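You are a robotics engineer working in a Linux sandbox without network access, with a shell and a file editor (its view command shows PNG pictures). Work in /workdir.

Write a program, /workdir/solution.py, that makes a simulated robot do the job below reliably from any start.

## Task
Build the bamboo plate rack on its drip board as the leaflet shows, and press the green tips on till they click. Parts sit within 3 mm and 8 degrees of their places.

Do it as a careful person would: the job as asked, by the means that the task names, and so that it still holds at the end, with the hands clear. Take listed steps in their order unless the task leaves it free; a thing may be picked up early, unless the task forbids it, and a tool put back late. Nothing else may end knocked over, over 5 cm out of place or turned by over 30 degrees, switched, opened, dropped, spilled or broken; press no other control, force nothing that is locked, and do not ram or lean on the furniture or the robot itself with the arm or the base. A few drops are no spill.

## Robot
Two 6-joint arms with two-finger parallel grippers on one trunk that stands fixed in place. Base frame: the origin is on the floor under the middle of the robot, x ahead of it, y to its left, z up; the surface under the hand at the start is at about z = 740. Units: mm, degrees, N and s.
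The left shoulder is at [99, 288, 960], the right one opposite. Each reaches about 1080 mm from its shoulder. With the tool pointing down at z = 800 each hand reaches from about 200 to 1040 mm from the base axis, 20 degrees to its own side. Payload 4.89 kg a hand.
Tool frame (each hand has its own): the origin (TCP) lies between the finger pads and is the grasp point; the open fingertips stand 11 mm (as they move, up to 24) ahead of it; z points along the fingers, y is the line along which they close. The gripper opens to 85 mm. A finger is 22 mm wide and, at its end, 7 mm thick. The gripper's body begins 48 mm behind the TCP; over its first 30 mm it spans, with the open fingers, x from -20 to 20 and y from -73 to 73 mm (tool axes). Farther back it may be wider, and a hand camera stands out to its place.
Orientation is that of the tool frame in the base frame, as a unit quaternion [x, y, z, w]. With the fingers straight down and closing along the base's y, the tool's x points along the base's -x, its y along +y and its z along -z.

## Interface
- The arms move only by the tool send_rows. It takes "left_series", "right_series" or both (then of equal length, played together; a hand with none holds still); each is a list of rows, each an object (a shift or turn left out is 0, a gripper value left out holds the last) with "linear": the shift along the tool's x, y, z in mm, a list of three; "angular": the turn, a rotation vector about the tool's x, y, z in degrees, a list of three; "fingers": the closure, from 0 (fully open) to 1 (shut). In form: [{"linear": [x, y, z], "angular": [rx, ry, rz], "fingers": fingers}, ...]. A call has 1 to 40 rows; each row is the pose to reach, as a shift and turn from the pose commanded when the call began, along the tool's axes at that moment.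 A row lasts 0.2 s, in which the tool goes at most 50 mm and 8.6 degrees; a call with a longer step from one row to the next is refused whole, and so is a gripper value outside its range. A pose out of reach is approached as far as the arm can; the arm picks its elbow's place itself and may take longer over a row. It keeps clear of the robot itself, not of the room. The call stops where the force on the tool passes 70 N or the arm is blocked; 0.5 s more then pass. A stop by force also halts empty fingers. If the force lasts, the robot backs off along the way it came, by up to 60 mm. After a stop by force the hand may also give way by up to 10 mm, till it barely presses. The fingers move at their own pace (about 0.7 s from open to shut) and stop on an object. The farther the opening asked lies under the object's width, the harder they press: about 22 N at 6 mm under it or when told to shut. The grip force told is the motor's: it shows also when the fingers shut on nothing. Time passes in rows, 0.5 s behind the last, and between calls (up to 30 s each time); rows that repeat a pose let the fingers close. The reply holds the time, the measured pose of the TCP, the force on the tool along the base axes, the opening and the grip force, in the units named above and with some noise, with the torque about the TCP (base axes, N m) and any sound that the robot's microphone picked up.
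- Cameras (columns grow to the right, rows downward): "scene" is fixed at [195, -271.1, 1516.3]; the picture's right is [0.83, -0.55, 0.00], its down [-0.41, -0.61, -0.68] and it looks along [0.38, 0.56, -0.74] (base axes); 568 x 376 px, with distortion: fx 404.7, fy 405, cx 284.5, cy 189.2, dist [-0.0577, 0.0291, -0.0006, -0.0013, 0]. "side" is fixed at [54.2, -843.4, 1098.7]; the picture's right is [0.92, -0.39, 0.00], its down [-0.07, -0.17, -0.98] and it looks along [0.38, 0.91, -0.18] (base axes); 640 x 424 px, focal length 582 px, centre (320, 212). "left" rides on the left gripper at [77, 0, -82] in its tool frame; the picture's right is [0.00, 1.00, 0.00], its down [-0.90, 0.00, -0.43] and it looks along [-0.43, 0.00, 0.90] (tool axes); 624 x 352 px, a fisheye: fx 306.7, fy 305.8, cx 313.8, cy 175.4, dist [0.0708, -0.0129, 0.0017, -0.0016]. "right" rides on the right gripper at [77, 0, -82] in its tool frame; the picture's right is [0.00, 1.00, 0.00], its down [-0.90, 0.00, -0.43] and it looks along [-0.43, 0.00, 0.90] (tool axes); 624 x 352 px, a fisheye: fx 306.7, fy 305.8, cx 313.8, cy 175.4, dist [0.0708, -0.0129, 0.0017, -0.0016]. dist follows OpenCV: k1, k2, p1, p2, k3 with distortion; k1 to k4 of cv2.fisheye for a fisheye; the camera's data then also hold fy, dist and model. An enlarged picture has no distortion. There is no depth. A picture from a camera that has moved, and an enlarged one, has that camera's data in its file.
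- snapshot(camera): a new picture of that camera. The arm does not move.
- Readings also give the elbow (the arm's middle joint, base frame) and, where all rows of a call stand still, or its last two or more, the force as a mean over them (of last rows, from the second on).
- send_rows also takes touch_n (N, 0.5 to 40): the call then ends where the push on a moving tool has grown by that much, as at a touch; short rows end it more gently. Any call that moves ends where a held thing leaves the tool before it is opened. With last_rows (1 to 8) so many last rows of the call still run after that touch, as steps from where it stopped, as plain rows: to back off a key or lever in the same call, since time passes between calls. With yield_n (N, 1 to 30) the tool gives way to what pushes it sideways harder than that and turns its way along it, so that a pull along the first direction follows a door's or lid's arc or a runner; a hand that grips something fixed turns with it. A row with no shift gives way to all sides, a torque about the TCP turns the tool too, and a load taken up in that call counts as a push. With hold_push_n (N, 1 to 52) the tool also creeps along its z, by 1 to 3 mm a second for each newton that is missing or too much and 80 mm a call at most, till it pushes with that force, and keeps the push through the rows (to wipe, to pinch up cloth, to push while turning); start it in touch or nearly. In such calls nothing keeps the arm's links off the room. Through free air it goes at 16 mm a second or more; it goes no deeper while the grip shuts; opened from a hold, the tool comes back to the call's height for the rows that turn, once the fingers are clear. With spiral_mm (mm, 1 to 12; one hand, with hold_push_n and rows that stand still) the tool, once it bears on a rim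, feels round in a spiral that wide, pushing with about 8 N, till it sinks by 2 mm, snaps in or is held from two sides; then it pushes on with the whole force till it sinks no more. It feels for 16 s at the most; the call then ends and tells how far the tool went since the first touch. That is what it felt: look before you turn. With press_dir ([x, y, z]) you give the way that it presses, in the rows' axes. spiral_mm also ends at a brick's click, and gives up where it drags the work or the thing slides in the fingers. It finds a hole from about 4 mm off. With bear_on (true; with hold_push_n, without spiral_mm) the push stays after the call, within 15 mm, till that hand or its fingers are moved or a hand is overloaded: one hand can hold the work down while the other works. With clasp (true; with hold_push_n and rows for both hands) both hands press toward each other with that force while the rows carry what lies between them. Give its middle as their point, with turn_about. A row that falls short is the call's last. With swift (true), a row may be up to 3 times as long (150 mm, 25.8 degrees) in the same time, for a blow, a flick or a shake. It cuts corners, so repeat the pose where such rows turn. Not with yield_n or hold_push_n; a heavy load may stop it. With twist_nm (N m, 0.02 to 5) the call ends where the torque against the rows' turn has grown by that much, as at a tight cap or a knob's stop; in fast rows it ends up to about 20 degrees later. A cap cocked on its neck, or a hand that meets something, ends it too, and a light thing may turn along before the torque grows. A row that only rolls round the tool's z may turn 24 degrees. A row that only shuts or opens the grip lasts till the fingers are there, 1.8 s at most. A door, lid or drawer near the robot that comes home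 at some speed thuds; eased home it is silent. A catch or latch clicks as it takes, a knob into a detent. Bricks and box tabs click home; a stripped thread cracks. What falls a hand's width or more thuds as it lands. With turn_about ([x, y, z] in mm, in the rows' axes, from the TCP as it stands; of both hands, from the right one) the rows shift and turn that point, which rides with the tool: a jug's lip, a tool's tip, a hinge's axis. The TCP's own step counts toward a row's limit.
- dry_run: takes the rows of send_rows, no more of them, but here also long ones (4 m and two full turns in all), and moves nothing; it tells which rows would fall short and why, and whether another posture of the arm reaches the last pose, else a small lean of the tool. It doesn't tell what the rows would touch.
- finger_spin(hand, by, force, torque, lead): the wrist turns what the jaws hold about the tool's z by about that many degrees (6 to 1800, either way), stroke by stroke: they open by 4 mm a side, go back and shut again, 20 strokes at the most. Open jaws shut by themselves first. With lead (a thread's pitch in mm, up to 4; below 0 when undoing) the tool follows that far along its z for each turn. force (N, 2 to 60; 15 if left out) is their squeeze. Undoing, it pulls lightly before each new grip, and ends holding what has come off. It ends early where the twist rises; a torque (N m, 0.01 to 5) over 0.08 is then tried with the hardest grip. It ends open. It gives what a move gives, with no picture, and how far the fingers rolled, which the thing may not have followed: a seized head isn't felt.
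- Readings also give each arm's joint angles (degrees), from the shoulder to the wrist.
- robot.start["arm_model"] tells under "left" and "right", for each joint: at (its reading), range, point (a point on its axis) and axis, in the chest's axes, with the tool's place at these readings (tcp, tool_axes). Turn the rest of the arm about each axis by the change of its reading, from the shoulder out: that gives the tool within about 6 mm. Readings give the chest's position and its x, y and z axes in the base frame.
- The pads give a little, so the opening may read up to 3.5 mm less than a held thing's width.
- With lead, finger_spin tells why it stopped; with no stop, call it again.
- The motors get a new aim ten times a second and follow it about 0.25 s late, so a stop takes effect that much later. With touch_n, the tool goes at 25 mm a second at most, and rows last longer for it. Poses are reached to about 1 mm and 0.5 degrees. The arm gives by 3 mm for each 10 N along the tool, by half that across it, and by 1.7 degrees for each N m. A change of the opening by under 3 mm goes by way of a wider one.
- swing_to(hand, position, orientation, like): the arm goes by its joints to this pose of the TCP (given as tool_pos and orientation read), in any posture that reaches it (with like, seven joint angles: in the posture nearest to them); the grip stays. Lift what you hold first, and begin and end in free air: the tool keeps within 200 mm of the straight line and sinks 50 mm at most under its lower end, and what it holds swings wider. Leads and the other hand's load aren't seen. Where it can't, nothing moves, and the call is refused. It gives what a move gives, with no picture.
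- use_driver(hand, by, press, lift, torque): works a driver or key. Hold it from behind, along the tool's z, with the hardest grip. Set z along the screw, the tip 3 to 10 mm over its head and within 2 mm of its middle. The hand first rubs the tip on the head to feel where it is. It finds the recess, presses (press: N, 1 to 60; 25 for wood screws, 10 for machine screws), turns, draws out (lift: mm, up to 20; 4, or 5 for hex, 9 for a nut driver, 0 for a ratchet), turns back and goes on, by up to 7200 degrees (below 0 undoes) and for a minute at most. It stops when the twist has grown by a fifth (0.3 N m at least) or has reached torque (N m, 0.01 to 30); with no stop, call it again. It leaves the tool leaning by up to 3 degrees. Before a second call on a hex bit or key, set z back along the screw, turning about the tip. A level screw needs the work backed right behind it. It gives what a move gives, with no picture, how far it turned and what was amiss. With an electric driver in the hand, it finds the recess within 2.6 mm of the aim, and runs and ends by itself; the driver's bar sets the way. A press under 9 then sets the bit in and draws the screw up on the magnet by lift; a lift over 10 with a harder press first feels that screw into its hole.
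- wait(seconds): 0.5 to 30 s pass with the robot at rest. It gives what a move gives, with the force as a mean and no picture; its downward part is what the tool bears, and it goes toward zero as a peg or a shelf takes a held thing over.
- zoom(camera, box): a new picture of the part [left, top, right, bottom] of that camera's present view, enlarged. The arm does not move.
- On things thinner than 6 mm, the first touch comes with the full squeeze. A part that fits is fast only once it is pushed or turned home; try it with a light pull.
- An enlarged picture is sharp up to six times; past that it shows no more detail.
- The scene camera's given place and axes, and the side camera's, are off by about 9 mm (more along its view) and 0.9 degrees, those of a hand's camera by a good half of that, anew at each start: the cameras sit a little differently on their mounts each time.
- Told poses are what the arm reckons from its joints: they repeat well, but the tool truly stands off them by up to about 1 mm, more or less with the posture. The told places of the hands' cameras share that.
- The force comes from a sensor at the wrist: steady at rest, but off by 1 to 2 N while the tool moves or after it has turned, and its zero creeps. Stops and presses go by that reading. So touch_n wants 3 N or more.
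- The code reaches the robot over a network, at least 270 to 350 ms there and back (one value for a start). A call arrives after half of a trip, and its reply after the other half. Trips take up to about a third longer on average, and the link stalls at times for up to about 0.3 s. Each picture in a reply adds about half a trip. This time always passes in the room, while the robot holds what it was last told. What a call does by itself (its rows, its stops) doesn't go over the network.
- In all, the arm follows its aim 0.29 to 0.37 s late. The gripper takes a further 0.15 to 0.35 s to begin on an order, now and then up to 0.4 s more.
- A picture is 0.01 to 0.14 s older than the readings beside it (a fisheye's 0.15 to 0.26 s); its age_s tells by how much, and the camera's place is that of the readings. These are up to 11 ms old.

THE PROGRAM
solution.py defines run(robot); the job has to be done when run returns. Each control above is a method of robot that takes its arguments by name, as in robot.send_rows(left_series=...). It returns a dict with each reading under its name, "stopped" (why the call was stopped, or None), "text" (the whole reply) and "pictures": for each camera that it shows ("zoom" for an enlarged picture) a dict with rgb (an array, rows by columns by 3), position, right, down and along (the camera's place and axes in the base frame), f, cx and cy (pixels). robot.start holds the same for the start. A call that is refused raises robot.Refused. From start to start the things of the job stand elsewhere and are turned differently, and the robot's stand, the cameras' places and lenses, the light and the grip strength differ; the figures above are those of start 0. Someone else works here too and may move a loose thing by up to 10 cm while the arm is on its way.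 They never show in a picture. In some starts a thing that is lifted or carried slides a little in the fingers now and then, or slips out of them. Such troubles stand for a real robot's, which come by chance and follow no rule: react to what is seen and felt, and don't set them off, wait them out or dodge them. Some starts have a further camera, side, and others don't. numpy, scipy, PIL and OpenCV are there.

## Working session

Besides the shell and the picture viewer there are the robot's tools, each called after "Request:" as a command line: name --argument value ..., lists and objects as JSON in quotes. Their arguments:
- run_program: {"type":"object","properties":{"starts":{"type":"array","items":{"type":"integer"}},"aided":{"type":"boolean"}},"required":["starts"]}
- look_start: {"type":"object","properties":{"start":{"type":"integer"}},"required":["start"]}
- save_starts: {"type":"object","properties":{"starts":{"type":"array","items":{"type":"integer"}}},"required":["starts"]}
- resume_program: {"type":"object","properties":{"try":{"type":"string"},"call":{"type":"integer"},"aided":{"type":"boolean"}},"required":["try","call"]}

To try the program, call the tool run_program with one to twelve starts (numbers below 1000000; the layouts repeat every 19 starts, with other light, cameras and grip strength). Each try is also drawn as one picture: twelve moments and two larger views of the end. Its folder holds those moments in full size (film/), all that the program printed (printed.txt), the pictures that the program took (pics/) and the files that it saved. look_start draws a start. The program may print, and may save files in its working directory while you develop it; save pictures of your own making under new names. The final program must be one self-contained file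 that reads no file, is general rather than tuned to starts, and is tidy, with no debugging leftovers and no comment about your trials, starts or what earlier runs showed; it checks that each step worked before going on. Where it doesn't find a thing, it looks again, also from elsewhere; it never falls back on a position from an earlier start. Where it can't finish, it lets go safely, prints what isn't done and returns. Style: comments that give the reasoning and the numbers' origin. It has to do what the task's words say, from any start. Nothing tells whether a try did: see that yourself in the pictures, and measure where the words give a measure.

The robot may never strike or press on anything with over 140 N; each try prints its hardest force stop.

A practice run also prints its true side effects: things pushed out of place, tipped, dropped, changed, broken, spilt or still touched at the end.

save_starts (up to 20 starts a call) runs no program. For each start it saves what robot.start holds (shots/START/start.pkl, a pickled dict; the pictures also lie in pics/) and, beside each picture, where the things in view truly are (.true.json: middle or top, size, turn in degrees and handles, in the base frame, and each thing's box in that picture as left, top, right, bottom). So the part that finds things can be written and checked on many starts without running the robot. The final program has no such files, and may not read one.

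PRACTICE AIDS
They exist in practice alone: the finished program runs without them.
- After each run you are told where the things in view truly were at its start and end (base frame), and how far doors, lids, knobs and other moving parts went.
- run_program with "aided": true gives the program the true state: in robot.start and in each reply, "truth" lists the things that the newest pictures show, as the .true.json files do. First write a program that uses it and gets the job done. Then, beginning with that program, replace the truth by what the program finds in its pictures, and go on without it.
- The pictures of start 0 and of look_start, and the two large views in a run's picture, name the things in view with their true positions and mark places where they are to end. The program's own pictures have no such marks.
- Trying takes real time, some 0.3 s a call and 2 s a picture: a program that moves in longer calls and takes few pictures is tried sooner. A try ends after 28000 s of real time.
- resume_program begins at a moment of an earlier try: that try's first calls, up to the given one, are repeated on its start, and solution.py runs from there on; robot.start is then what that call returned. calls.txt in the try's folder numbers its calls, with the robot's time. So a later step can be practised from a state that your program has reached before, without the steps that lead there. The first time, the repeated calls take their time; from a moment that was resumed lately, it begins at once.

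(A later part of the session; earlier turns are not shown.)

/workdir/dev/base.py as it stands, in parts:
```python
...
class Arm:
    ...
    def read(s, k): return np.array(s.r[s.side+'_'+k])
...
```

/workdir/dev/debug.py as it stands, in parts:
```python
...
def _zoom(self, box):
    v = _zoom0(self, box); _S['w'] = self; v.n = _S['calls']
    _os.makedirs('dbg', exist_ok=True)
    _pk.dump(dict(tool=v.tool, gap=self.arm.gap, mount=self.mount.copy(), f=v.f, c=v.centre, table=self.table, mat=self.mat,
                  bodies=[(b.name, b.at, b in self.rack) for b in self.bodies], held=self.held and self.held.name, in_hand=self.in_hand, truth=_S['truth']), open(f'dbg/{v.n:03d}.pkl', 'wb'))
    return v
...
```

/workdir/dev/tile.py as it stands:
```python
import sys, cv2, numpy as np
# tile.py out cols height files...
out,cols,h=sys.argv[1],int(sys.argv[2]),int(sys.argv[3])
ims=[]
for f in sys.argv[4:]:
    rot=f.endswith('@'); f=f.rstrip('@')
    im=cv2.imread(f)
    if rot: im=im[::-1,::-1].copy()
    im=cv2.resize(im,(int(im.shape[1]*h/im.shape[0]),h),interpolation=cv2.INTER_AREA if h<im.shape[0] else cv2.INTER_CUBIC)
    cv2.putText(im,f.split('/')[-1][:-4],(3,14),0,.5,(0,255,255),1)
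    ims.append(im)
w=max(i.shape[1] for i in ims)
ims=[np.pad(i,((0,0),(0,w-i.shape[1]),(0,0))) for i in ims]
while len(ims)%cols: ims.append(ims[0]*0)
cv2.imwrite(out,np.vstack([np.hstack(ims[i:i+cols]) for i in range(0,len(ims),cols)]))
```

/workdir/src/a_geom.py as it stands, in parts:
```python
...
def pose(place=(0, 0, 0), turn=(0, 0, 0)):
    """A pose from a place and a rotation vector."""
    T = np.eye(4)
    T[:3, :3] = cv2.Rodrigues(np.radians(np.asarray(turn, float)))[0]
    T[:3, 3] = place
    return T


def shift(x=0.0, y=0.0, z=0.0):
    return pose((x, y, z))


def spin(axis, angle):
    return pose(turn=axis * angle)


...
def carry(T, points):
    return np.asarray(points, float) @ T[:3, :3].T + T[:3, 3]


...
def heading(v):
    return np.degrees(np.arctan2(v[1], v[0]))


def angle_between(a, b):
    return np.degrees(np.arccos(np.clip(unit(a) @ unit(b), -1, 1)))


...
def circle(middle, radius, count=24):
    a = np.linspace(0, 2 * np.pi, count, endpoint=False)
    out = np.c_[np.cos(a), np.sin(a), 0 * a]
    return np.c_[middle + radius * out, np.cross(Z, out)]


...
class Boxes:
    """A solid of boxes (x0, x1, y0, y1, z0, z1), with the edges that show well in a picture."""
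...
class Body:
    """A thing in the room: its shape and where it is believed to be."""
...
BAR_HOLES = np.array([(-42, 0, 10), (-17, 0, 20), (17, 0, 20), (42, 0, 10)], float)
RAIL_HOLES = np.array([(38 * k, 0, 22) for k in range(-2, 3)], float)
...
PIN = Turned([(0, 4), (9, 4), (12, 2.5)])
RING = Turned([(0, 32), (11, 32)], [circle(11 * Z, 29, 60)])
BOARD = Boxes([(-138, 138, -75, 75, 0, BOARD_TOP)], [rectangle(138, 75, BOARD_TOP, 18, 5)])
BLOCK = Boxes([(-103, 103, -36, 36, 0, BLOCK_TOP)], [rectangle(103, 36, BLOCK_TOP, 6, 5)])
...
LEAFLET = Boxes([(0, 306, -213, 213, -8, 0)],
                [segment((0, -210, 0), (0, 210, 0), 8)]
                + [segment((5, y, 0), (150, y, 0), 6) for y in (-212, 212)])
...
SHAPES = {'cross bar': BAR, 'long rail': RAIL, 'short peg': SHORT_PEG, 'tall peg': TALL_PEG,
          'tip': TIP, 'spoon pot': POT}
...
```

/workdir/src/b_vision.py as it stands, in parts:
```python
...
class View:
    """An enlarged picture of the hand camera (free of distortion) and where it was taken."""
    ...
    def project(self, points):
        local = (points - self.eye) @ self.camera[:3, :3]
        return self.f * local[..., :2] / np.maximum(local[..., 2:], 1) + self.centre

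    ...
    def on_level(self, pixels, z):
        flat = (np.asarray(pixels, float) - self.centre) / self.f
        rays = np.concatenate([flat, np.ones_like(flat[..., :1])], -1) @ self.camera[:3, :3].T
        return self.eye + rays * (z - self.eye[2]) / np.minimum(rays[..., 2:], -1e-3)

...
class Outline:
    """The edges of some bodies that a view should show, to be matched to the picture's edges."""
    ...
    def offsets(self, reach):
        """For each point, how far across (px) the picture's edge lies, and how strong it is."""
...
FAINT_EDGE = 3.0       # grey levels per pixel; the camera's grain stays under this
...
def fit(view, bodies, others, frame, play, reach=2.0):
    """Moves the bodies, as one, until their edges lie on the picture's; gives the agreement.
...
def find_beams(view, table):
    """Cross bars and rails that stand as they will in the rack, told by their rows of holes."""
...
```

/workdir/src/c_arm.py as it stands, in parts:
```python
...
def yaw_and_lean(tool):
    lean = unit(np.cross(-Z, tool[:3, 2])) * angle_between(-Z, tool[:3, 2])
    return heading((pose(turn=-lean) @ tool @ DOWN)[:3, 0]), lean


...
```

```bash
cd /workdir; grep -v "^  \. c[0-9]" runs/007_start16/log.txt | head -20 | cut -c1-420; python3 dev/tile.py dev/t.png 3 520 $(ls runs/007_start16/dbg/*.jpg | tail -3)
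```

```text
  . fit v4 mat(678.3,236.3,740.0|0.1 t0.0) x1 agree 0.85 moved [2.64 0.6  0.  ] [0.   0.   0.11]
  . fit v4 leaflet(882.2,246.0,742.0|-0.5 t60.0) x1 agree 1.00 moved [-2.74  0.24  0.  ] [-0.   -0.   -0.58]
  . room True ('wall', np.float64(325.0))
  . calib True [ 3.61 -4.32 -2.76] [-0.38 -0.78  0.25] table 740.67
  . fit v25 mat(677.2,232.0,740.7|-0.5 t0.0) x1 agree 0.92 moved [0.27 0.97 0.  ] [ 0.    0.   -0.51]
  . fit v25 leaflet(881.7,240.9,742.7|-0.7 t60.0) x1 agree 0.95 moved [-1.8 -1.5  0. ] [-0.   -0.   -0.19]
  . room True ('wall', np.float64(325.0))
  . fit v28 board(752.6,211.7,740.7|91.9 t0.0) x1 agree 0.89 moved [-3.24  2.2   0.  ] [ 0.    0.   -1.07]
  . fit v31 block(749.7,-0.9,740.7|177.4 t0.0) x11 agree 0.49 moved [-0.13  0.29  0.  ] [0.   0.   0.41]
  . fit v31 block(749.7,-0.8,740.7|-2.5 t0.0) x11 agree 0.70 moved [-0.07  0.41  0.  ] [ 0.    0.   -0.33]
  . survey [] ['long rail(632.6,229.7,740.7|89.5 t0.0)', 'long rail(476.4,270.2,740.7|-138.6 t0.0)', 'cross bar(745.2,388.3,740.7|177.9 t0.0)', 'tip(611.7,81.4,740.7|0.0 t0.0)', 'spoon pot(596.9,401.1,740.7|-0.0 t0.0)', 'tip(554.8,67.7,740.7|0.0 t0.0)', 'cross bar(756.0,452.4,740.7|164.1 t0.0)', 'tip(463.2,168.4,740.7|0.0 t0.0)', 'tip(823.2,-78.4,740.7|0.0 t0.0)']
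== cross bar call 43 t=88.0
Traceback (most recent call last):
  File "solution.py", line 1257, in run
    try: _run0(_Robot(robot))
         ~~~~~^^^^^^^^^^^^^^^
  File "solution.py", line 1185, in run
    builder.build()
    ~~~~~~~~~~~~~^^
  File "solution.py", line 1161, in build
```

View /workdir/dev/t.png

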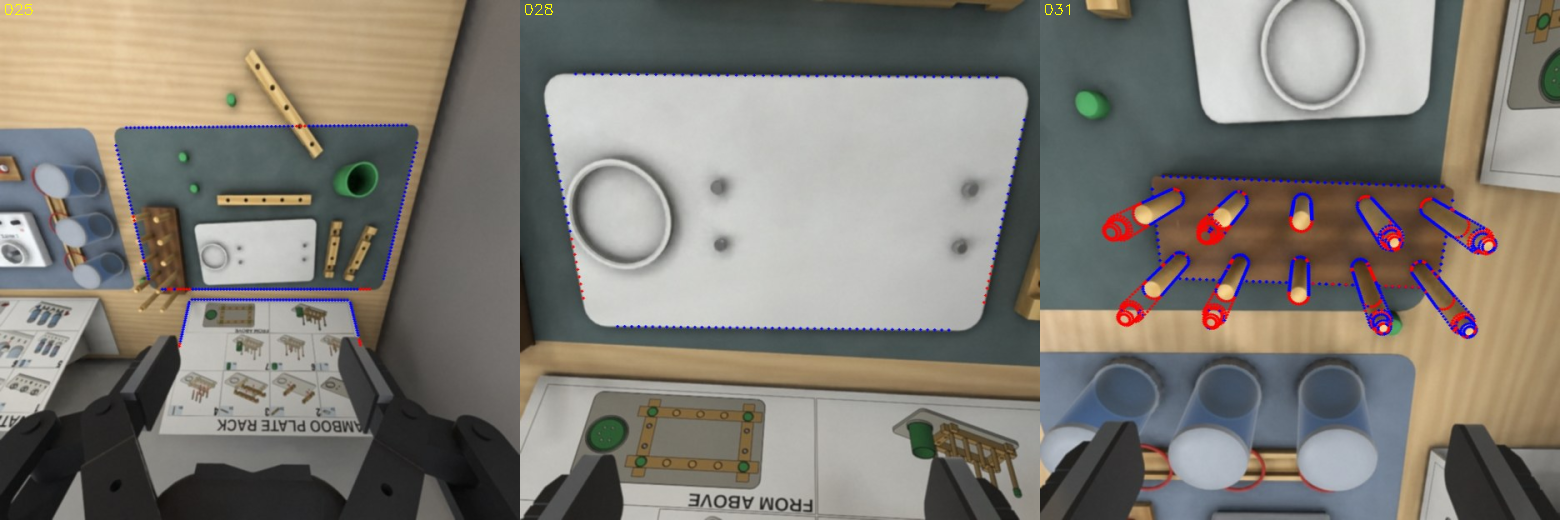

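```bash
cd /workdir; cat > dev/off.py <<'E'
import pickle,sys,json,glob,time,os
for f in sorted(glob.glob('/workdir/src/[a-z]_*.py')): exec(compile(open(f).read(),f,'exec'))
np.set_printoptions(precision=2,suppress=True,linewidth=160)
M0=shift(77, 0, -82) @ spin(Y, -25.56) @ spin(Z, 90)
ALL=dict(SHAPES,board=BOARD,ring=RING,pin=PIN,block=BLOCK,leaflet=LEAFLET)
def load(run,n,mount=None):
    d=pickle.load(open(f'/workdir/runs/{run}/dbg/{n:03d}.pkl','rb'))
    rgb=cv2.imread(f'/workdir/runs/{run}/pics/{n:03d}_zoom.png')[:,:,::-1]
    v=View(dict(rgb=rgb,f=d['f'],cx=d['c'][0],cy=d['c'][1]),d['tool'],d['gap'],d['mount'] if mount is None else mount); v.n=n; v.d=d
    v.bodies=[Body(n,ALL[n],at) for n,at,_ in d['bodies'] if n in ALL]
    v.js=json.load(open(f'/workdir/runs/{run}/pics/{n:03d}_zoom.json'))
    return v
def nums(run): return sorted(int(os.path.basename(f)[:-4]) for f in glob.glob(f'/workdir/runs/{run}/dbg/*.pkl'))
def draw(v,groups,others=(),up=1):
    im=np.clip(v.rgb[:,:,::-1],0,255).astype(np.uint8).copy()
    if up!=1: im=cv2.resize(im,None,fx=up,fy=up,interpolation=cv2.INTER_CUBIC)
    for g in groups:
        o=Outline(v,g,others)
        if not o.usable: continue
        sl=max(.8,.3*o.scale); off,st=o.offsets(3*sl)
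        for p,d,s in zip(o.pixels,off,st):
            cv2.circle(im,tuple(np.round(((p+.5)*up-.5)*16).astype(int)),16,(255,0,0) if abs(d)<sl and s>FAINT_EDGE else (0,0,255),-1,cv2.LINE_AA,4)
    return im
def grid(ims,cols,size=None):
    if size: ims=[cv2.resize(i,(size,size),interpolation=cv2.INTER_AREA) for i in ims]
    while len(ims)%cols: ims=ims+[ims[0]*0]
    return np.vstack([np.hstack(ims[i:i+cols]) for i in range(0,len(ims),cols)])
def desc(b): return f'{b.name}({b.at[0,3]:.1f},{b.at[1,3]:.1f},{b.at[2,3]:.1f}|{heading(b.at[:3,0]):.1f} t{angle_between(b.at[:3,2],Z):.1f})'
E
cat > dev/t2.py <<'E'
exec(open('dev/off.py').read())
run=sys.argv[1]; M=M0.copy()
V=[load(run,n,M) for n in nums(run)]
beams=[];S=[]
for v in V:
    for b in find_beams(v,740):
        k=[i for i,o in enumerate(beams) if o.name==b.name and norm(o.middle-b.middle)<30]
        if not k: beams.append(b); k=[len(beams)-1]
        pat=RAIL_HOLES if b.name=='long rail' else BAR_HOLES
        o=1 if b.at[:3,0]@beams[k[0]].at[:3,0]>0 else -1
        px=[]
        for h in pat[::o]:
            hb=Body('h',Boxes([(-1,1,-1,1,-1,0)],[circle(0*Z,4.2)]),b.at@pose(h))
            a=fit(v,[hb],[],hb.at,(2,2,0,0,0,0),1.5); px.append(v.project(hb.at[:3,3]) if a>.7 else np.full(2,np.nan))
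        S.append((v,k[0],pat,np.array(px)))
for mode in ('tool','cam'):
  if mode=='cam':
    for v in V: print((np.array(v.js['position'])-(v.tool@M0)[:3,3]).round(1),end=' '); v.tool[:3,3]+=np.array(v.js['position'])-(v.tool@M0)[:3,3]
    print()
  def res(x):
    M[:]=M0@pose(x[:3],x[3:6])
    return np.nan_to_num(np.concatenate([(v.project(carry(beams[k].at@pose((x[7+3*k],x[8+3*k],x[6]),x[9+3*k]*Z),pat))-px).ravel() for v,k,pat,px in S]))
  r=least_squares(res,np.zeros(7+3*len(beams))); x=r.x; print(mode,x[:7],r.fun.std(),np.sqrt(np.diag(inv(r.jac.T@r.jac)))[:7]*r.fun.std())
  res(x)
  print([desc(Body(b.name,b.shape,b.at@pose((x[7+3*k],x[8+3*k],x[6]),x[9+3*k]*Z))) for k,b in enumerate(beams)])
  for v in V:
    e=[(v.on_level(px,0*pat[:,2:]+740+x[6]+pat[:,2:])-carry(beams[k].at@pose((x[7+3*k],x[8+3*k],x[6]),x[9+3*k]*Z),pat)) for w,k,pat,px in S if w is v]
    if e and mode=='tool': print(v.n,v.tool[:3,3].round(),round(yaw_and_lean(v.tool)[0]),[np.nanmean(a,0)[:2].round(2).tolist() for a in e])
E
python3 dev/t2.py 007_start16
```

```text
[ WARN:0@0.439] global loadsave.cpp:275 findDecoder imread_('/workdir/runs/007_start16/pics/004_zoom.png'): can't open/read file: check file path/integrity
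Traceback (most recent call last):
  File "/workdir/dev/t2.py", line 3, in <module>
    V=[load(run,n,M) for n in nums(run)]
       ~~~~^^^^^^^^^
  File "<string>", line 8, in load
TypeError: 'NoneType' object is not subscriptable
```

```bash
cd /workdir && ls -la . src dev runs runs/007_start16 && ls runs/007_start16/pics | head -80
```

```text
.:
total 100
drwxr-xr-x  9 agent agent  4096 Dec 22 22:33 .
drwxr-xr-x 22 root  root   4096 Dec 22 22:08 ..
drwxr-xr-x  2 agent agent  4096 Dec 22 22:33 __pycache__
drwxr-xr-x  3 agent agent  4096 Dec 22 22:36 dev
drwxr-xr-x  2 agent agent  4096 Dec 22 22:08 pics
drwxr-xr-x 13 agent agent  4096 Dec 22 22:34 runs
drwxr-xr-x 21 agent agent  4096 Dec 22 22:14 shots
-rw-r--r--  1 agent agent 60323 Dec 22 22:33 solution.py
drwxr-xr-x  2 agent agent  4096 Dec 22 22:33 src
drwxr-xr-x  3 agent agent  4096 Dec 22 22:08 start0

dev:
total 7656
drwxr-xr-x 3 agent agent    4096 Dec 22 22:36 .
drwxr-xr-x 9 agent agent    4096 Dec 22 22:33 ..
-rw-r--r-- 1 agent agent    3110 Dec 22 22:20 base.py
-rwxr-xr-x 1 agent agent     211 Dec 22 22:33 build.sh
-rw-r--r-- 1 agent agent     767 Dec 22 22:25 cal0.py
-rw-r--r-- 1 agent agent    2730 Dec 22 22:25 cal1.py
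-rw-r--r-- 1 agent agent     176 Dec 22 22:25 cal_s0.npy
-rw-r--r-- 1 agent agent    4544 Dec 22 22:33 debug.py
-rw-r--r-- 1 agent agent     251 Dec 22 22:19 dump.py
-rw-r--r-- 1 agent agent 3016379 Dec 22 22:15 m0.png
-rw-r--r-- 1 agent agent 3330690 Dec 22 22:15 m1.png
-rw-r--r-- 1 agent agent    2289 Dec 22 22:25 meas.py
-rw-r--r-- 1 agent agent     632 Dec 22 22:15 mont.py
-rw-r--r-- 1 agent agent    1798 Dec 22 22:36 off.py
drwxr-xr-x 2 agent agent    4096 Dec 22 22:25 s
-rw-r--r-- 1 agent agent  929017 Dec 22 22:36 t.png
-rw-r--r-- 1 agent agent    1206 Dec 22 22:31 t1.py
-rw-r--r-- 1 agent agent  469657 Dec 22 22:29 t2.png
-rw-r--r-- 1 agent agent    1673 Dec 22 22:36 t2.py
-rw-r--r-- 1 agent agent     680 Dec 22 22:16 tile.py
-rw-r--r-- 1 agent agent     613 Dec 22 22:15 tr.py
-rw-r--r-- 1 agent agent     613 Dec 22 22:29 v1.py
-rw-r--r-- 1 agent agent    1954 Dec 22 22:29 v2.py
-rw-r--r-- 1 agent agent      14 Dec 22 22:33 x.py

runs:
total 52
drwxr-xr-x 13 agent agent 4096 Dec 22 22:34 .
drwxr-xr-x  9 agent agent 4096 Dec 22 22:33 ..
drwxr-xr-x  4 agent agent 4096 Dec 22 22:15 002_start0
drwxr-xr-x  4 agent agent 4096 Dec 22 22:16 003_start0
drwxr-xr-x  4 agent agent 4096 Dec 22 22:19 004_start0
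drwxr-xr-x  4 agent agent 4096 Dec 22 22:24 005_start0
drwxr-xr-x  4 agent agent 4096 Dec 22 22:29 006_start0
drwxr-xr-x  4 agent agent 4096 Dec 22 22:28 006_start10
drwxr-xr-x  4 agent agent 4096 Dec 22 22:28 006_start12
drwxr-xr-x  4 agent agent 4096 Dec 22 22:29 006_start2
drwxr-xr-x  4 agent agent 4096 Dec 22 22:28 006_start4
drwxr-xr-x  4 agent agent 4096 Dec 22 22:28 006_start6
drwxr-xr-x  5 agent agent 4096 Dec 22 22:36 007_start16

runs/007_start16:
total 1676
drwxr-xr-x  5 agent agent    4096 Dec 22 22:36 .
drwxr-xr-x 13 agent agent    4096 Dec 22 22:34 ..
-rw-r--r--  1 agent agent     707 Jan  1  1970 calls.txt
drwxr-xr-x  2 agent agent    4096 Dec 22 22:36 dbg
drwxr-xr-x  2 agent agent    4096 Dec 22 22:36 film
-rw-r--r--  1 agent agent 1621045 Jan  1  1970 film.png
-rw-r--r--  1 agent agent    3276 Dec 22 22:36 log.txt
drwxr-xr-x  2 agent agent    4096 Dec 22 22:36 pics
-rw-r--r--  1 agent agent     627 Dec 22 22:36 printed.txt
-rw-r--r--  1 agent agent   60323 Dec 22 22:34 solution.py

src:
total 72
drwxr-xr-x 2 agent agent  4096 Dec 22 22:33 .
drwxr-xr-x 9 agent agent  4096 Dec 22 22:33 ..
-rw-r--r-- 1 agent agent 10856 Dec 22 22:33 a_geom.py
-rw-r--r-- 1 agent agent 14781 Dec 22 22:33 b_vision.py
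-rw-r--r-- 1 agent agent  9385 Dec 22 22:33 c_arm.py
-rw-r--r-- 1 agent agent 20743 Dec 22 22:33 d_job.py
000_left.json
000_left.png
000_right.json
000_right.png
000_scene.json
000_scene.png
000_side.json
000_side.png
005_zoom.json
005_zoom.png
009_zoom.json
009_zoom.png
013_zoom.json
013_zoom.png
017_zoom.json
017_zoom.png
021_zoom.json
021_zoom.png
025_zoom.json
025_zoom.png
029_zoom.json
029_zoom.png
033_zoom.json
033_zoom.png
037_zoom.json
037_zoom.png
041_zoom.json
041_zoom.png
045_zoom.json
045_zoom.png
049_zoom.json
049_zoom.png
052_zoom.json
052_zoom.png
056_zoom.json
056_zoom.png
```

```bash
cd /workdir && cat src/a_geom.py src/b_vision.py
```

```text
"""Builds the bamboo plate rack on its drip board, in the leaflet's order.

The left hand does all the work. Its camera is calibrated first; then each part is found,
gripped, measured in the fingers, set over its measured place, felt home and checked.
Units are mm, degrees and N. A pose is a 4 x 4 matrix; a part's origin is the middle of its foot.
"""
import itertools

import cv2
import numpy as np
from numpy.linalg import inv, norm
from scipy.optimize import least_squares
from scipy.spatial.transform import Rotation

X, Y, Z = np.eye(3)


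# ---------------------------------------------------------------- poses

def pose(place=(0, 0, 0), turn=(0, 0, 0)):
    """A pose from a place and a rotation vector."""
    T = np.eye(4)
    T[:3, :3] = cv2.Rodrigues(np.radians(np.asarray(turn, float)))[0]
    T[:3, 3] = place
    return T


def shift(x=0.0, y=0.0, z=0.0):
    return pose((x, y, z))


def spin(axis, angle):
    return pose(turn=axis * angle)


def turn_of(T):
    return Rotation.from_matrix(T[:3, :3]).as_rotvec(degrees=True)


def carry(T, points):
    return np.asarray(points, float) @ T[:3, :3].T + T[:3, 3]


def unit(v):
    return v / np.maximum(norm(v, axis=-1, keepdims=True), 1e-9)


def heading(v):
    return np.degrees(np.arctan2(v[1], v[0]))


def angle_between(a, b):
    return np.degrees(np.arccos(np.clip(unit(a) @ unit(b), -1, 1)))


def wrap(angle):
    return (angle + 180) % 360 - 180


def span(reach, step):
    """Values from -reach to reach, with 0 among them."""
    return np.linspace(-reach, reach, 2 * int(np.ceil(reach / step)) + 1)


# ---------------------------------------------------------------- shapes
# An edge is sampled as rows of six numbers: a point and the edge's direction there.

def circle(middle, radius, count=24):
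    a = np.linspace(0, 2 * np.pi, count, endpoint=False)
    out = np.c_[np.cos(a), np.sin(a), 0 * a]
    return np.c_[middle + radius * out, np.cross(Z, out)]


def segment(a, b, step):
    a, b = np.array(a, float), np.array(b, float)
    count = max(1, round(norm(b - a) / step))
    along = (np.arange(count)[:, None] + 0.5) / count
    return np.c_[a + along * (b - a), np.tile(unit(b - a), (count, 1))]


def rectangle(half_x, half_y, z, corner, step):
    """The straight parts of a rectangle with rounded corners."""
    x, y = half_x - corner, half_y - corner
    return np.vstack([segment((-x, s * half_y, z), (x, s * half_y, z), step) for s in (-1, 1)]
                     + [segment((s * half_x, -y, z), (s * half_x, y, z), step) for s in (-1, 1)])


class Boxes:
    """A solid of boxes (x0, x1, y0, y1, z0, z1), with the edges that show well in a picture."""

    def __init__(self, boxes, edges=()):
        boxes = np.array(boxes, float).reshape(-1, 3, 2)
        self.low, self.high = boxes.min(2), boxes.max(2)
        self.bounds = self.low.min(0), self.high.max(0)
        self.lines = np.vstack([np.zeros((0, 6)), *edges])

    def distance(self, points):
        out = np.maximum(self.low - points[..., None, :], points[..., None, :] - self.high)
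        return (norm(np.maximum(out, 0), axis=-1) + np.minimum(out.max(-1), 0)).min(-1)

    def edges(self, eye):
        return self.lines

    def skin(self, step=9.0):
        """Points all over the surface, closer together than a peg is thick."""
        points = []
        for low, high in zip(self.low, self.high):
            axes = [np.linspace(a, b, int(np.ceil((b - a) / step)) + 1) for a, b in zip(low, high)]
            grid = np.stack(np.meshgrid(*axes), -1).reshape(-1, 3)
            points.append(grid[((grid == low) | (grid == high)).any(1)])
        return np.vstack(points)


class Turned:
    """A solid turned about z, given by (z, radius) from its foot to its top."""

    def __init__(self, profile, edges=()):
        self.z, self.r = np.array(profile, float).T
        radius = self.r.max()
        self.bounds = np.array([-radius, -radius, 0]), np.array([radius, radius, self.z[-1]])
        self.lines = np.vstack([np.zeros((0, 6)), *edges])
        # Outward normals (radial, z) of the foot, of each cone between two rims, and of the top.
        cones = unit(np.c_[np.diff(self.z), -np.diff(self.r)])
        self.normals = np.vstack([(0, -1), cones, (0, 1)])

    def distance(self, points):
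        z = points[..., 2]
        side = np.hypot(points[..., 0], points[..., 1]) - np.interp(z, self.z, self.r)
        end = np.maximum(-z, z - self.z[-1])
        outside = np.hypot(np.maximum(side, 0), np.maximum(end, 0))
        return outside + np.minimum(np.maximum(side, end), 0)

    def edges(self, eye):
        """The outline as seen from eye, and the rims that are creased enough to show."""
        lines = [self.lines]
        for i, (z, r) in enumerate(zip(self.z, self.r)):
            rim = circle(z * Z, r, 24 if r < 15 else 60)
            sight = eye - rim[:, :3]
            outward = (sight[:, :2] * rim[:, :2]).sum(1) / r
            below, above = (np.c_[outward, sight[:, 2]] @ self.normals[i:i + 2].T > 0).T
            creased = self.normals[i] @ self.normals[i + 1] < 0.75
            lines.append(rim[below | above if creased else below ^ above])
        for i, (radial, upward) in enumerate(self.normals[1:-1]):
            # A cone's outline runs where its normal is square to the line of sight.
            cosine = ((radial * self.r[i] + upward * (self.z[i] - eye[2]))
                      / max(radial * norm(eye[:2]), 1e-9))
            if abs(cosine) < 1 and self.z[i + 1] - self.z[i] > 1:
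                for a in np.radians(heading(eye)) + np.arccos(cosine) * np.array([-1, 1]):
                    ends = [(self.r[k] * np.cos(a), self.r[k] * np.sin(a), self.z[k])
                            for k in (i, i + 1)]
                    lines.append(segment(*ends, max(1.2, (self.z[i + 1] - self.z[i]) / 24)))
        return np.vstack(lines)

    def skin(self, step=9.0):
        heights = np.r_[self.z, np.arange(step, self.z[-1], step)]
        return np.vstack([circle(z * Z, r, max(6, int(r)))[:, :3]
                          for z, r in zip(heights, np.interp(heights, self.z, self.r))])


class Body:
    """A thing in the room: its shape and where it is believed to be."""

    def __init__(self, name, shape, at):
        self.name, self.shape, self.at = name, shape, at

    @property
    def middle(self):
        return carry(self.at, np.mean(self.shape.bounds, axis=0))

    def distance(self, points, far=40.0):
        """Distance of each point from the surface, negative inside, and far at the most."""
        local = (points - self.at[:3, 3]) @ self.at[:3, :3]
        low, high = self.shape.bounds
        near = ((local > low - far) & (local < high + far)).all(-1)
        result = np.full(near.shape, far)
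        if near.any():
            result[near] = np.minimum(self.shape.distance(local[near]), far)
        return result


# The kit's dimensions, measured in close-up pictures. All holes are 8.4 wide, for tenons and
# pins of 8; the half-laps are 18.6 wide, for wood of 18.
HOLE_RADIUS = 4.2
BAR_HOLES = np.array([(-42, 0, 10), (-17, 0, 20), (17, 0, 20), (42, 0, 10)], float)
RAIL_HOLES = np.array([(38 * k, 0, 22) for k in range(-2, 3)], float)
BOARD_TOP = 8.0
PIN_ROWS = (-112.0, 40.0)      # along the board, from its middle toward the ring
RING_AT = 102.0
PEG_PITCH = 44.0               # in the block that the pegs come in
BLOCK_TOP = 24.0
TENON = {'short peg': 14.0, 'tall peg': 20.0}

BAR = Boxes([(-65, 65, -9, 9, 0, 10), (-65, -51.3, -9, 9, 0, 20), (-32.7, 32.7, -9, 9, 0, 20),
             (51.3, 65, -9, 9, 0, 20)], [circle(h, HOLE_RADIUS) for h in BAR_HOLES])
RAIL = Boxes([(-98, 98, -9, 9, 10, 22), (-98, -85.3, -9, 9, 0, 22), (-66.7, 66.7, -9, 9, 0, 22),
              (85.3, 98, -9, 9, 0, 22)], [circle(h, HOLE_RADIUS) for h in RAIL_HOLES])
SHORT_PEG = Turned([(0, 2.8), (1.2, 4), (13.99, 4), (14, 6), (77, 6), (79, 4.9), (80, 2.4)])
TALL_PEG = Turned([(0, 2.8), (1.2, 4), (19.99, 4), (20, 6), (118, 6), (119, 5), (119.01, 4),
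                   (126.8, 4), (128, 2.8)])
TIP = Turned([(0, 8.5), (15, 8.5), (18, 7)])
POT = Turned([(0, 28), (85, 28)], [circle(85 * Z, 25.5, 60)])
PIN = Turned([(0, 4), (9, 4), (12, 2.5)])
RING = Turned([(0, 32), (11, 32)], [circle(11 * Z, 29, 60)])
BOARD = Boxes([(-138, 138, -75, 75, 0, BOARD_TOP)], [rectangle(138, 75, BOARD_TOP, 18, 5)])
BLOCK = Boxes([(-103, 103, -36, 36, 0, BLOCK_TOP)], [rectangle(103, 36, BLOCK_TOP, 6, 5)])
# The leaflet lies in its own x-y plane, from its lower edge up; it leans back by 30 degrees.
LEAFLET = Boxes([(0, 306, -213, 213, -8, 0)],
                [segment((0, -210, 0), (0, 210, 0), 8)]
                + [segment((5, y, 0), (150, y, 0), 6) for y in (-212, 212)])
LEAFLET_LEAN = shift(z=2) @ spin(Y, -60)
MAT = Boxes([(-174, 174, -299, 299, 0, 0)], [rectangle(174, 299, 0, 25, 8)])

SHAPES = {'cross bar': BAR, 'long rail': RAIL, 'short peg': SHORT_PEG, 'tall peg': TALL_PEG,
          'tip': TIP, 'spoon pot': POT}
COUNTS = {'cross bar': 2, 'long rail': 2, 'short peg': 6, 'tall peg': 4, 'tip': 4, 'spoon pot': 1}


def part(name, at):
    return Body(name, SHAPES[name], at)


def board_set(at):
    """The drip board, its ring and its four pins."""
    return ([Body('board', BOARD, at), Body('ring', RING, at @ shift(RING_AT, 0, BOARD_TOP))]
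            + [Body('pin', PIN, at @ shift(x, y, BOARD_TOP)) for x in PIN_ROWS for y in (-17, 17)])


def block_set(at):
    """The peg block and its pegs, which stand on their shoulders in two rows."""
    names = ['short peg'] * 3 + ['tall peg'] * 2
    return [Body('block', BLOCK, at)] + [
        part(name, at @ shift((k - 2) * PEG_PITCH, side * PEG_PITCH / 2, BLOCK_TOP - TENON[name]))
        for k, name in enumerate(names) for side in (1, -1)]


def fingertip(gap):
    """How far the fingertips stand ahead of the TCP: they swing on links of 57 mm,
    from 24 mm when shut to 11 mm when open."""
    return 24 - 57 + np.sqrt(57 ** 2 - (gap / 2 - 6) ** 2)


def hand_shape(gap):
    """The gripper in the tool frame, from side views of it."""
    g, tip = gap / 2, fingertip(gap)
    knuckle = 63 + gap / 8
    boxes = [(-20, 20, -42, 42, -100, -48),       # palm
             (-38, 38, -27, 27, -200, -98), (-27, 27, -38, 38, -200, -98),    # round body
             (-55, -30, -18, 18, -120, -80),      # box on its back
             (64, 99, -13, 13, -113, -80), (38, 70, -6, 6, -125, -100)]       # camera and stalk
    for s in (-1, 1):
        boxes += [(-11, 11, s * g, s * (g + 7), tip - 38, tip),               # pad
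                  (-8, 8, s * g, s * (g + 13), tip - 42, tip - 6),            # finger
                  (-14, 14, s * g, s * (g + 31), tip - 58, tip - 41),         # its joint
                  (-20, 20, s * g, s * (g + 31 + knuckle) / 2, -55, tip - 52),
                  (-20, 20, s * 20, s * knuckle, -92, -52)]
    return Boxes(boxes)


# ---------------------------------------------------------------- pictures

class View:
    """An enlarged picture of the hand camera (free of distortion) and where it was taken."""

    def __init__(self, picture, tool, gap, mount):
        self.rgb = cv2.GaussianBlur(picture['rgb'].astype(np.float32), (0, 0), 0.7)
        self.f, self.centre = picture['f'], np.array([picture['cx'], picture['cy']])
        self.tool, self.mount = tool, mount
        self.hand = Body('hand', hand_shape(gap), tool)

    @property
    def camera(self):
        return self.tool @ self.mount

    @property
    def eye(self):
        return self.camera[:3, 3]

    def project(self, points):
        local = (points - self.eye) @ self.camera[:3, :3]
        return self.f * local[..., :2] / np.maximum(local[..., 2:], 1) + self.centre

    def scale(self, point):
        """Pixels per mm at a point."""
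        return self.f / max((point - self.eye) @ self.camera[:3, 2], 1)

    def on_level(self, pixels, z):
        flat = (np.asarray(pixels, float) - self.centre) / self.f
        rays = np.concatenate([flat, np.ones_like(flat[..., :1])], -1) @ self.camera[:3, :3].T
        return self.eye + rays * (z - self.eye[2]) / np.minimum(rays[..., 2:], -1e-3)

    def within(self, pixels, border=3):
        return ((pixels > border) & (pixels < np.array(self.rgb.shape[1::-1]) - 1 - border)).all(-1)

    def shows(self, points, bodies, own=()):
        """Which points are in the picture and hidden neither by the hand nor by a body."""
        return self.within(self.project(points)) & in_sight(points, self.eye,
                                                            [self.hand, *bodies], own)

    def colours(self):
        """Brightness, greenness and warmth (red over blue); the last two ignore the exposure."""
        r, g, b = cv2.split(self.rgb + 4)
        return (r + g + b) / 3, (g - np.maximum(r, b)) / g, np.log(r / b)


def in_sight(points, eye, bodies, own=()):
    """Which points can be seen from eye. They may lie on the surface of the bodies in own."""
    length = norm(eye - points, axis=-1)[:, None] - 35      # stop short of the camera's own case
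    steps = np.minimum(np.r_[0.7, 1.5, 3, np.arange(5, 150, 4.0)], length)
    steps = np.c_[steps, np.maximum(length - np.arange(0, 110, 5.0), 5)]
    rays = points[:, None] + steps[..., None] * unit(eye - points)[:, None]
    seen = np.ones(len(points), bool)
    for body in {*bodies, *own}:
        seen &= body.distance(rays, far=1.0).min(1) > (-0.1 if body in own else 0.3)
    return seen


def sample(image, pixels):
    pixels = np.ascontiguousarray(pixels, np.float32)
    return cv2.remap(image, pixels, None, cv2.INTER_LINEAR, borderMode=cv2.BORDER_REPLICATE)


class Outline:
    """The edges of some bodies that a view should show, to be matched to the picture's edges."""

    def __init__(self, view, bodies, others=()):
        lines = []
        for body in bodies:
            local = body.shape.edges(carry(inv(body.at), view.eye))
            lines.append(np.c_[carry(body.at, local[:, :3]), local[:, 3:] @ body.at[:3, :3].T])
        lines = np.vstack(lines)
        seen = view.shows(lines[:, :3], others, bodies)
        self.view, self.share = view, seen.mean()
        self.points = lines[seen, :3]
        self.pixels = view.project(self.points)
        self.along = unit(view.project(self.points + 0.1 * lines[seen, 3:]) - self.pixels)
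        self.across = self.along[:, ::-1] * (1, -1)
        self.usable = len(self.points) >= 14
        self.scale = view.scale(self.points.mean(0)) if self.usable else 1.0

    def offsets(self, reach):
        """For each point, how far across (px) the picture's edge lies, and how strong it is."""
        steps = span(reach + 1, 0.5)
        line = self.pixels[:, None] + steps[:, None] * self.across[:, None]
        colour = sum(sample(self.view.rgb, line + k * self.along[:, None]) for k in (-1, 0, 1)) / 3
        slope = norm(colour[:, 2:] - colour[:, :-2], axis=-1) / (steps[2] - steps[0])
        slope = cv2.GaussianBlur(slope, (5, 1), 1.0)
        left, mid, right = slope[:, :-2], slope[:, 1:-1], slope[:, 2:]
        steps = steps[2:-2]
        merit = mid * ((mid >= left) & (mid >= right)) * np.exp(-(steps / reach) ** 2)
        best = np.arange(len(merit)), merit.argmax(1)
        bend = np.maximum(2 * mid[best] - left[best] - right[best], 1e-6)
        between = np.clip((right[best] - left[best]) / (2 * bend), -1, 1) * (steps[1] - steps[0])
        return steps[best[1]] + between, mid[best] * (merit[best] > 0)

    def agreement(self):
        """The share of the points that have an edge where they should."""
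        if not self.usable:
            return 0.0
        slack = max(0.8, 0.3 * self.scale)
        offset, strength = self.offsets(3 * slack)
        return float(np.mean((abs(offset) < slack) & (strength > FAINT_EDGE)))

    def best_of(self, moves, step):
        """Of many rigid moves, about step mm apart, the one that lays the outline best on edges."""
        blur = max(0.6, 0.5 * step * self.scale)
        smooth = cv2.GaussianBlur(self.view.rgb, (0, 0), blur)
        dx, dy = (cv2.Sobel(smooth, -1, *d) * (blur + 0.7) / 8 for d in ((1, 0), (0, 1)))
        # Edge directions as doubled angles, so that either side may be the brighter one.
        field = np.dstack([(dx * dx - dy * dy).sum(-1), 2 * (dx * dy).sum(-1)])
        field /= (dx * dx + dy * dy).sum(-1)[..., None] + (3 * FAINT_EDGE) ** 2
        nx, ny = self.across.T
        wanted = np.c_[nx * nx - ny * ny, 2 * nx * ny]
        merits = []
        for batch in np.array_split(moves, len(moves) // 1000 + 1):
            points = self.points @ batch[:, :3, :3].transpose(0, 2, 1) + batch[:, None, :3, 3]
            match = (sample(field, self.view.project(points)) * wanted).sum(-1)
            merits.append((np.maximum(match, 0) ** 2).mean(1))
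        return moves[np.concatenate(merits).argmax()]


FAINT_EDGE = 3.0       # grey levels per pixel; the camera's grain stays under this


def move_bodies(bodies, move):
    for body in bodies:
        body.at = move @ body.at


def grid_of_moves(frame, *ranges):
    """All moves made of shifts along and turns about the axes of frame (six lists of values)."""
    values = np.array(list(itertools.product(*ranges)), float)
    moves = np.tile(np.eye(4), (len(values), 1, 1))
    moves[:, :3, 3] = values[:, :3]
    moves[:, :3, :3] = Rotation.from_rotvec(values[:, 3:], degrees=True).as_matrix()
    return frame @ moves @ inv(frame)


def search(view, bodies, others, moves, step):
    """Moves the bodies by the best of the given moves."""
    outline = Outline(view, bodies, others)
    if outline.usable:
        move_bodies(bodies, outline.best_of(moves, step))


def fit(view, bodies, others, frame, play, reach=2.0):
    """Moves the bodies, as one, until their edges lie on the picture's; gives the agreement.

    play tells how far they may be off: three shifts along and three turns about frame's axes.
    """
    play, total = np.array(play, float), np.zeros(6)
    for narrowing in (1, 0.7, 0.4, 0.25, 0.2):
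        outline = Outline(view, bodies, others)
        if not outline.usable:
            return 0.0
        window = max(2.0, reach * narrowing * outline.scale)
        offset, strength = outline.offsets(window)
        local = carry(inv(frame), outline.points)
        slopes = np.stack([
            ((view.project(carry(frame @ pose(d[:3], d[3:]), local)) - outline.pixels)
             * outline.across).sum(1) * 100 for d in np.diag(play) / 100], 1)
        step = np.zeros(6)
        for tolerance in window * np.array([1, 0.6, 0.4, 0.3]):
            miss = (offset - slopes @ step) / tolerance
            weight = np.minimum(strength / (4 * FAINT_EDGE), 1) ** 2 / (1 + miss ** 2) ** 2
            step = np.linalg.solve(slopes.T * weight @ slopes + np.eye(6),
                                   slopes.T * weight @ offset - total)
        total += step
        move_bodies(bodies, frame @ pose((step * play)[:3], (step * play)[3:]) @ inv(frame))
    return Outline(view, bodies, others).agreement()


def fit_on_table(view, bodies, others, reach=2.0, roam=0.0, twist=0.0):
    """Fits things that can only slide and turn flat, after a search of roam mm and twist degrees."""
    frame = pose(np.mean([body.middle for body in bodies], axis=0))
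    if roam:
        step = max(0.7, roam / 10)
        moves = grid_of_moves(frame, span(roam, step), span(roam, step), [0], [0], [0],
                              span(twist, step))
        search(view, bodies, others, moves, step)
    return fit(view, bodies, others, frame, (5, 5, 0, 0, 0, 3), reach)


# ---------------------------------------------------------------- finding things

def find_slab(view, mask, table, size, headings, allowed=None, open_end=False):
    """The pose of the slab whose top the mask fills best while leaving a band round it empty,
    and the contrast of the two (1 at best). With open_end, mask may go on past its +x side."""
    cell, half, band = 3.0, 220, 4
    middle = view.on_level(np.array(view.rgb.shape[1::-1]) / 2, table + size[2])
    cells = np.arange(-half, half + 1) * cell
    flat = np.stack(np.meshgrid(cells, cells, [0.0], indexing='ij'), -1)[:, :, 0]
    rows, columns = (2 * round(side / cell / 2 - 0.5) + 1 for side in size[:2])
    outer = (columns + 2 * band, rows + (1 if open_end else 2) * band)
    best = (None, -1.0)
    for angle in headings:
        points = carry(pose(middle, angle * Z), flat)
        pixels = view.project(points)
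        top = sample(mask.astype(np.float32), pixels) * view.within(pixels).astype(np.float32)
        inside = cv2.boxFilter(top, -1, (columns, rows), normalize=False)
        around = cv2.boxFilter(top, -1, outer, normalize=False,
                               anchor=(columns // 2 + band, rows // 2 + band)) - inside
        contrast = inside / (rows * columns) - around / (outer[0] * outer[1] - rows * columns)
        if allowed:
            contrast[~allowed(points)] = -1
        peak = np.unravel_index(contrast.argmax(), contrast.shape)
        if contrast[peak] > best[1]:
            best = pose(points[peak] - size[2] * Z, angle * Z), float(contrast[peak])
    return best


def surfaces(view):
    """Masks of the bare table, the dark mat, white things and the dark wood of the peg block.

    The pale wooden table fills much of any wide view, so its colour is the yardstick.
    """
    bright, green, warm = view.colours()
    table = (warm > np.percentile(warm, 75) - 0.1) & (bright > np.percentile(bright, 60))
    bright = bright / np.median(bright[table])
    green = green - np.median(green[table])
    warm = warm - np.median(warm[table])
    return {'table': (warm > -0.2) & (bright > 0.45),
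            'mat': (warm < -0.4) & (bright < 0.62) & (green > 0.14),
            'white': (warm < -0.27) & (warm > -0.65) & (bright > 0.62),
            'block': (warm > 0.1) & (bright < 0.68) & (green < -0.14)}


def find_holes(view, z):
    """The middles of dark round spots, 8.4 mm wide, in wood at about height z."""
    red = view.rgb[..., 0] + 4
    width = int(13 * view.f / (view.eye[2] - z)) | 1
    around = cv2.morphologyEx(red, cv2.MORPH_CLOSE, np.ones((width, width), np.uint8))
    warm = view.colours()[2]
    holes = []
    for darkness in (0.55, 0.7, 0.4):
        contours = cv2.findContours((red < darkness * around).astype(np.uint8), cv2.RETR_LIST,
                                    cv2.CHAIN_APPROX_NONE)[0]
        for contour in contours:
            if not 8 <= len(contour) <= 4 * width:
                continue
            rim = view.on_level(contour[:, 0], z)
            middle = rim.mean(0)
            radii = norm(rim - middle, axis=1)
            wood = sample(warm, view.project(circle(middle, 6.5)[None, :, :3]))
            if (2.6 < radii.mean() < 5 and radii.std() < 0.8 and np.median(wood) > 0.3
                    and all(norm(middle - hole) > 5 for hole in holes)):
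                holes.append(middle)
    return holes


def find_beams(view, table):
    """Cross bars and rails that stand as they will in the rack, told by their rows of holes."""
    holes = np.array(find_holes(view, table + 21)).reshape(-1, 3)
    found = []
    for name, pattern in (('long rail', RAIL_HOLES), ('cross bar', BAR_HOLES)):
        for a, b in itertools.combinations(holes, 2):
            # The second hole from each end: these lie in the top face of either part.
            if abs(norm(b - a) + 2 * pattern[1, 0]) > 3:
                continue
            at = pose((*(a + b)[:2] / 2, table), heading(b - a) * Z)
            expected = view.on_level(view.project(carry(at, pattern)), table + 21)
            met = norm(expected[:, None] - holes, axis=-1).min(1) < 3
            body = part(name, at)
            # A hole on a notch's floor may be hidden; a rail needs all five to be told from a shifted one.
            if (met.sum() >= (5 if name == 'long rail' else 3)
                    and all(other.distance(body.middle[None])[0] > 3 for other in found)
                    and fit_on_table(view, [body], []) > 0.6):
                found.append(body)
    return found


def green_patches(view):
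    """Masks of the connected patches of the kit's strong green (0.45; the mat has about 0.06)."""
    mask = cv2.morphologyEx((view.colours()[1] > 0.22).astype(np.uint8), cv2.MORPH_OPEN,
                            np.ones((3, 3), np.uint8))
    for contour in cv2.findContours(mask, cv2.RETR_EXTERNAL, cv2.CHAIN_APPROX_NONE)[0]:
        if view.within(contour[:, 0], 1).all():
            yield cv2.convexHull(contour)[:, 0].astype(np.float32)


def silhouette(view, body):
    rims = np.vstack([circle(z * Z, r)[:, :3] for z, r in zip(body.shape.z, body.shape.r)])
    return cv2.convexHull(view.project(carry(body.at, rims)).astype(np.float32))[:, 0]


def centroid(polygon):
    m = cv2.moments(polygon)
    return np.array([m['m10'], m['m01']]) / max(m['m00'], 1e-6)


def find_green(view, table):
    """Tips and the pot: green patches that have their size and outline."""
    found = []
    for patch in green_patches(view):
        for name in ('tip', 'spoon pot'):
            half = SHAPES[name].z[-1] / 2
            spot = view.on_level(centroid(patch), table + half)
            body = part(name, pose(spot - half * Z))
            body.at[:3, 3] += spot - view.on_level(centroid(silhouette(view, body)), table + half)
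            model = silhouette(view, body)
            shared = cv2.intersectConvexConvex(patch, model)[0]
            if shared > 0.7 * max(cv2.contourArea(patch), cv2.contourArea(model)):
                if fit_on_table(view, [body], [], reach=half / 4) > 0.5:
                    found.append(body)
    return found
```

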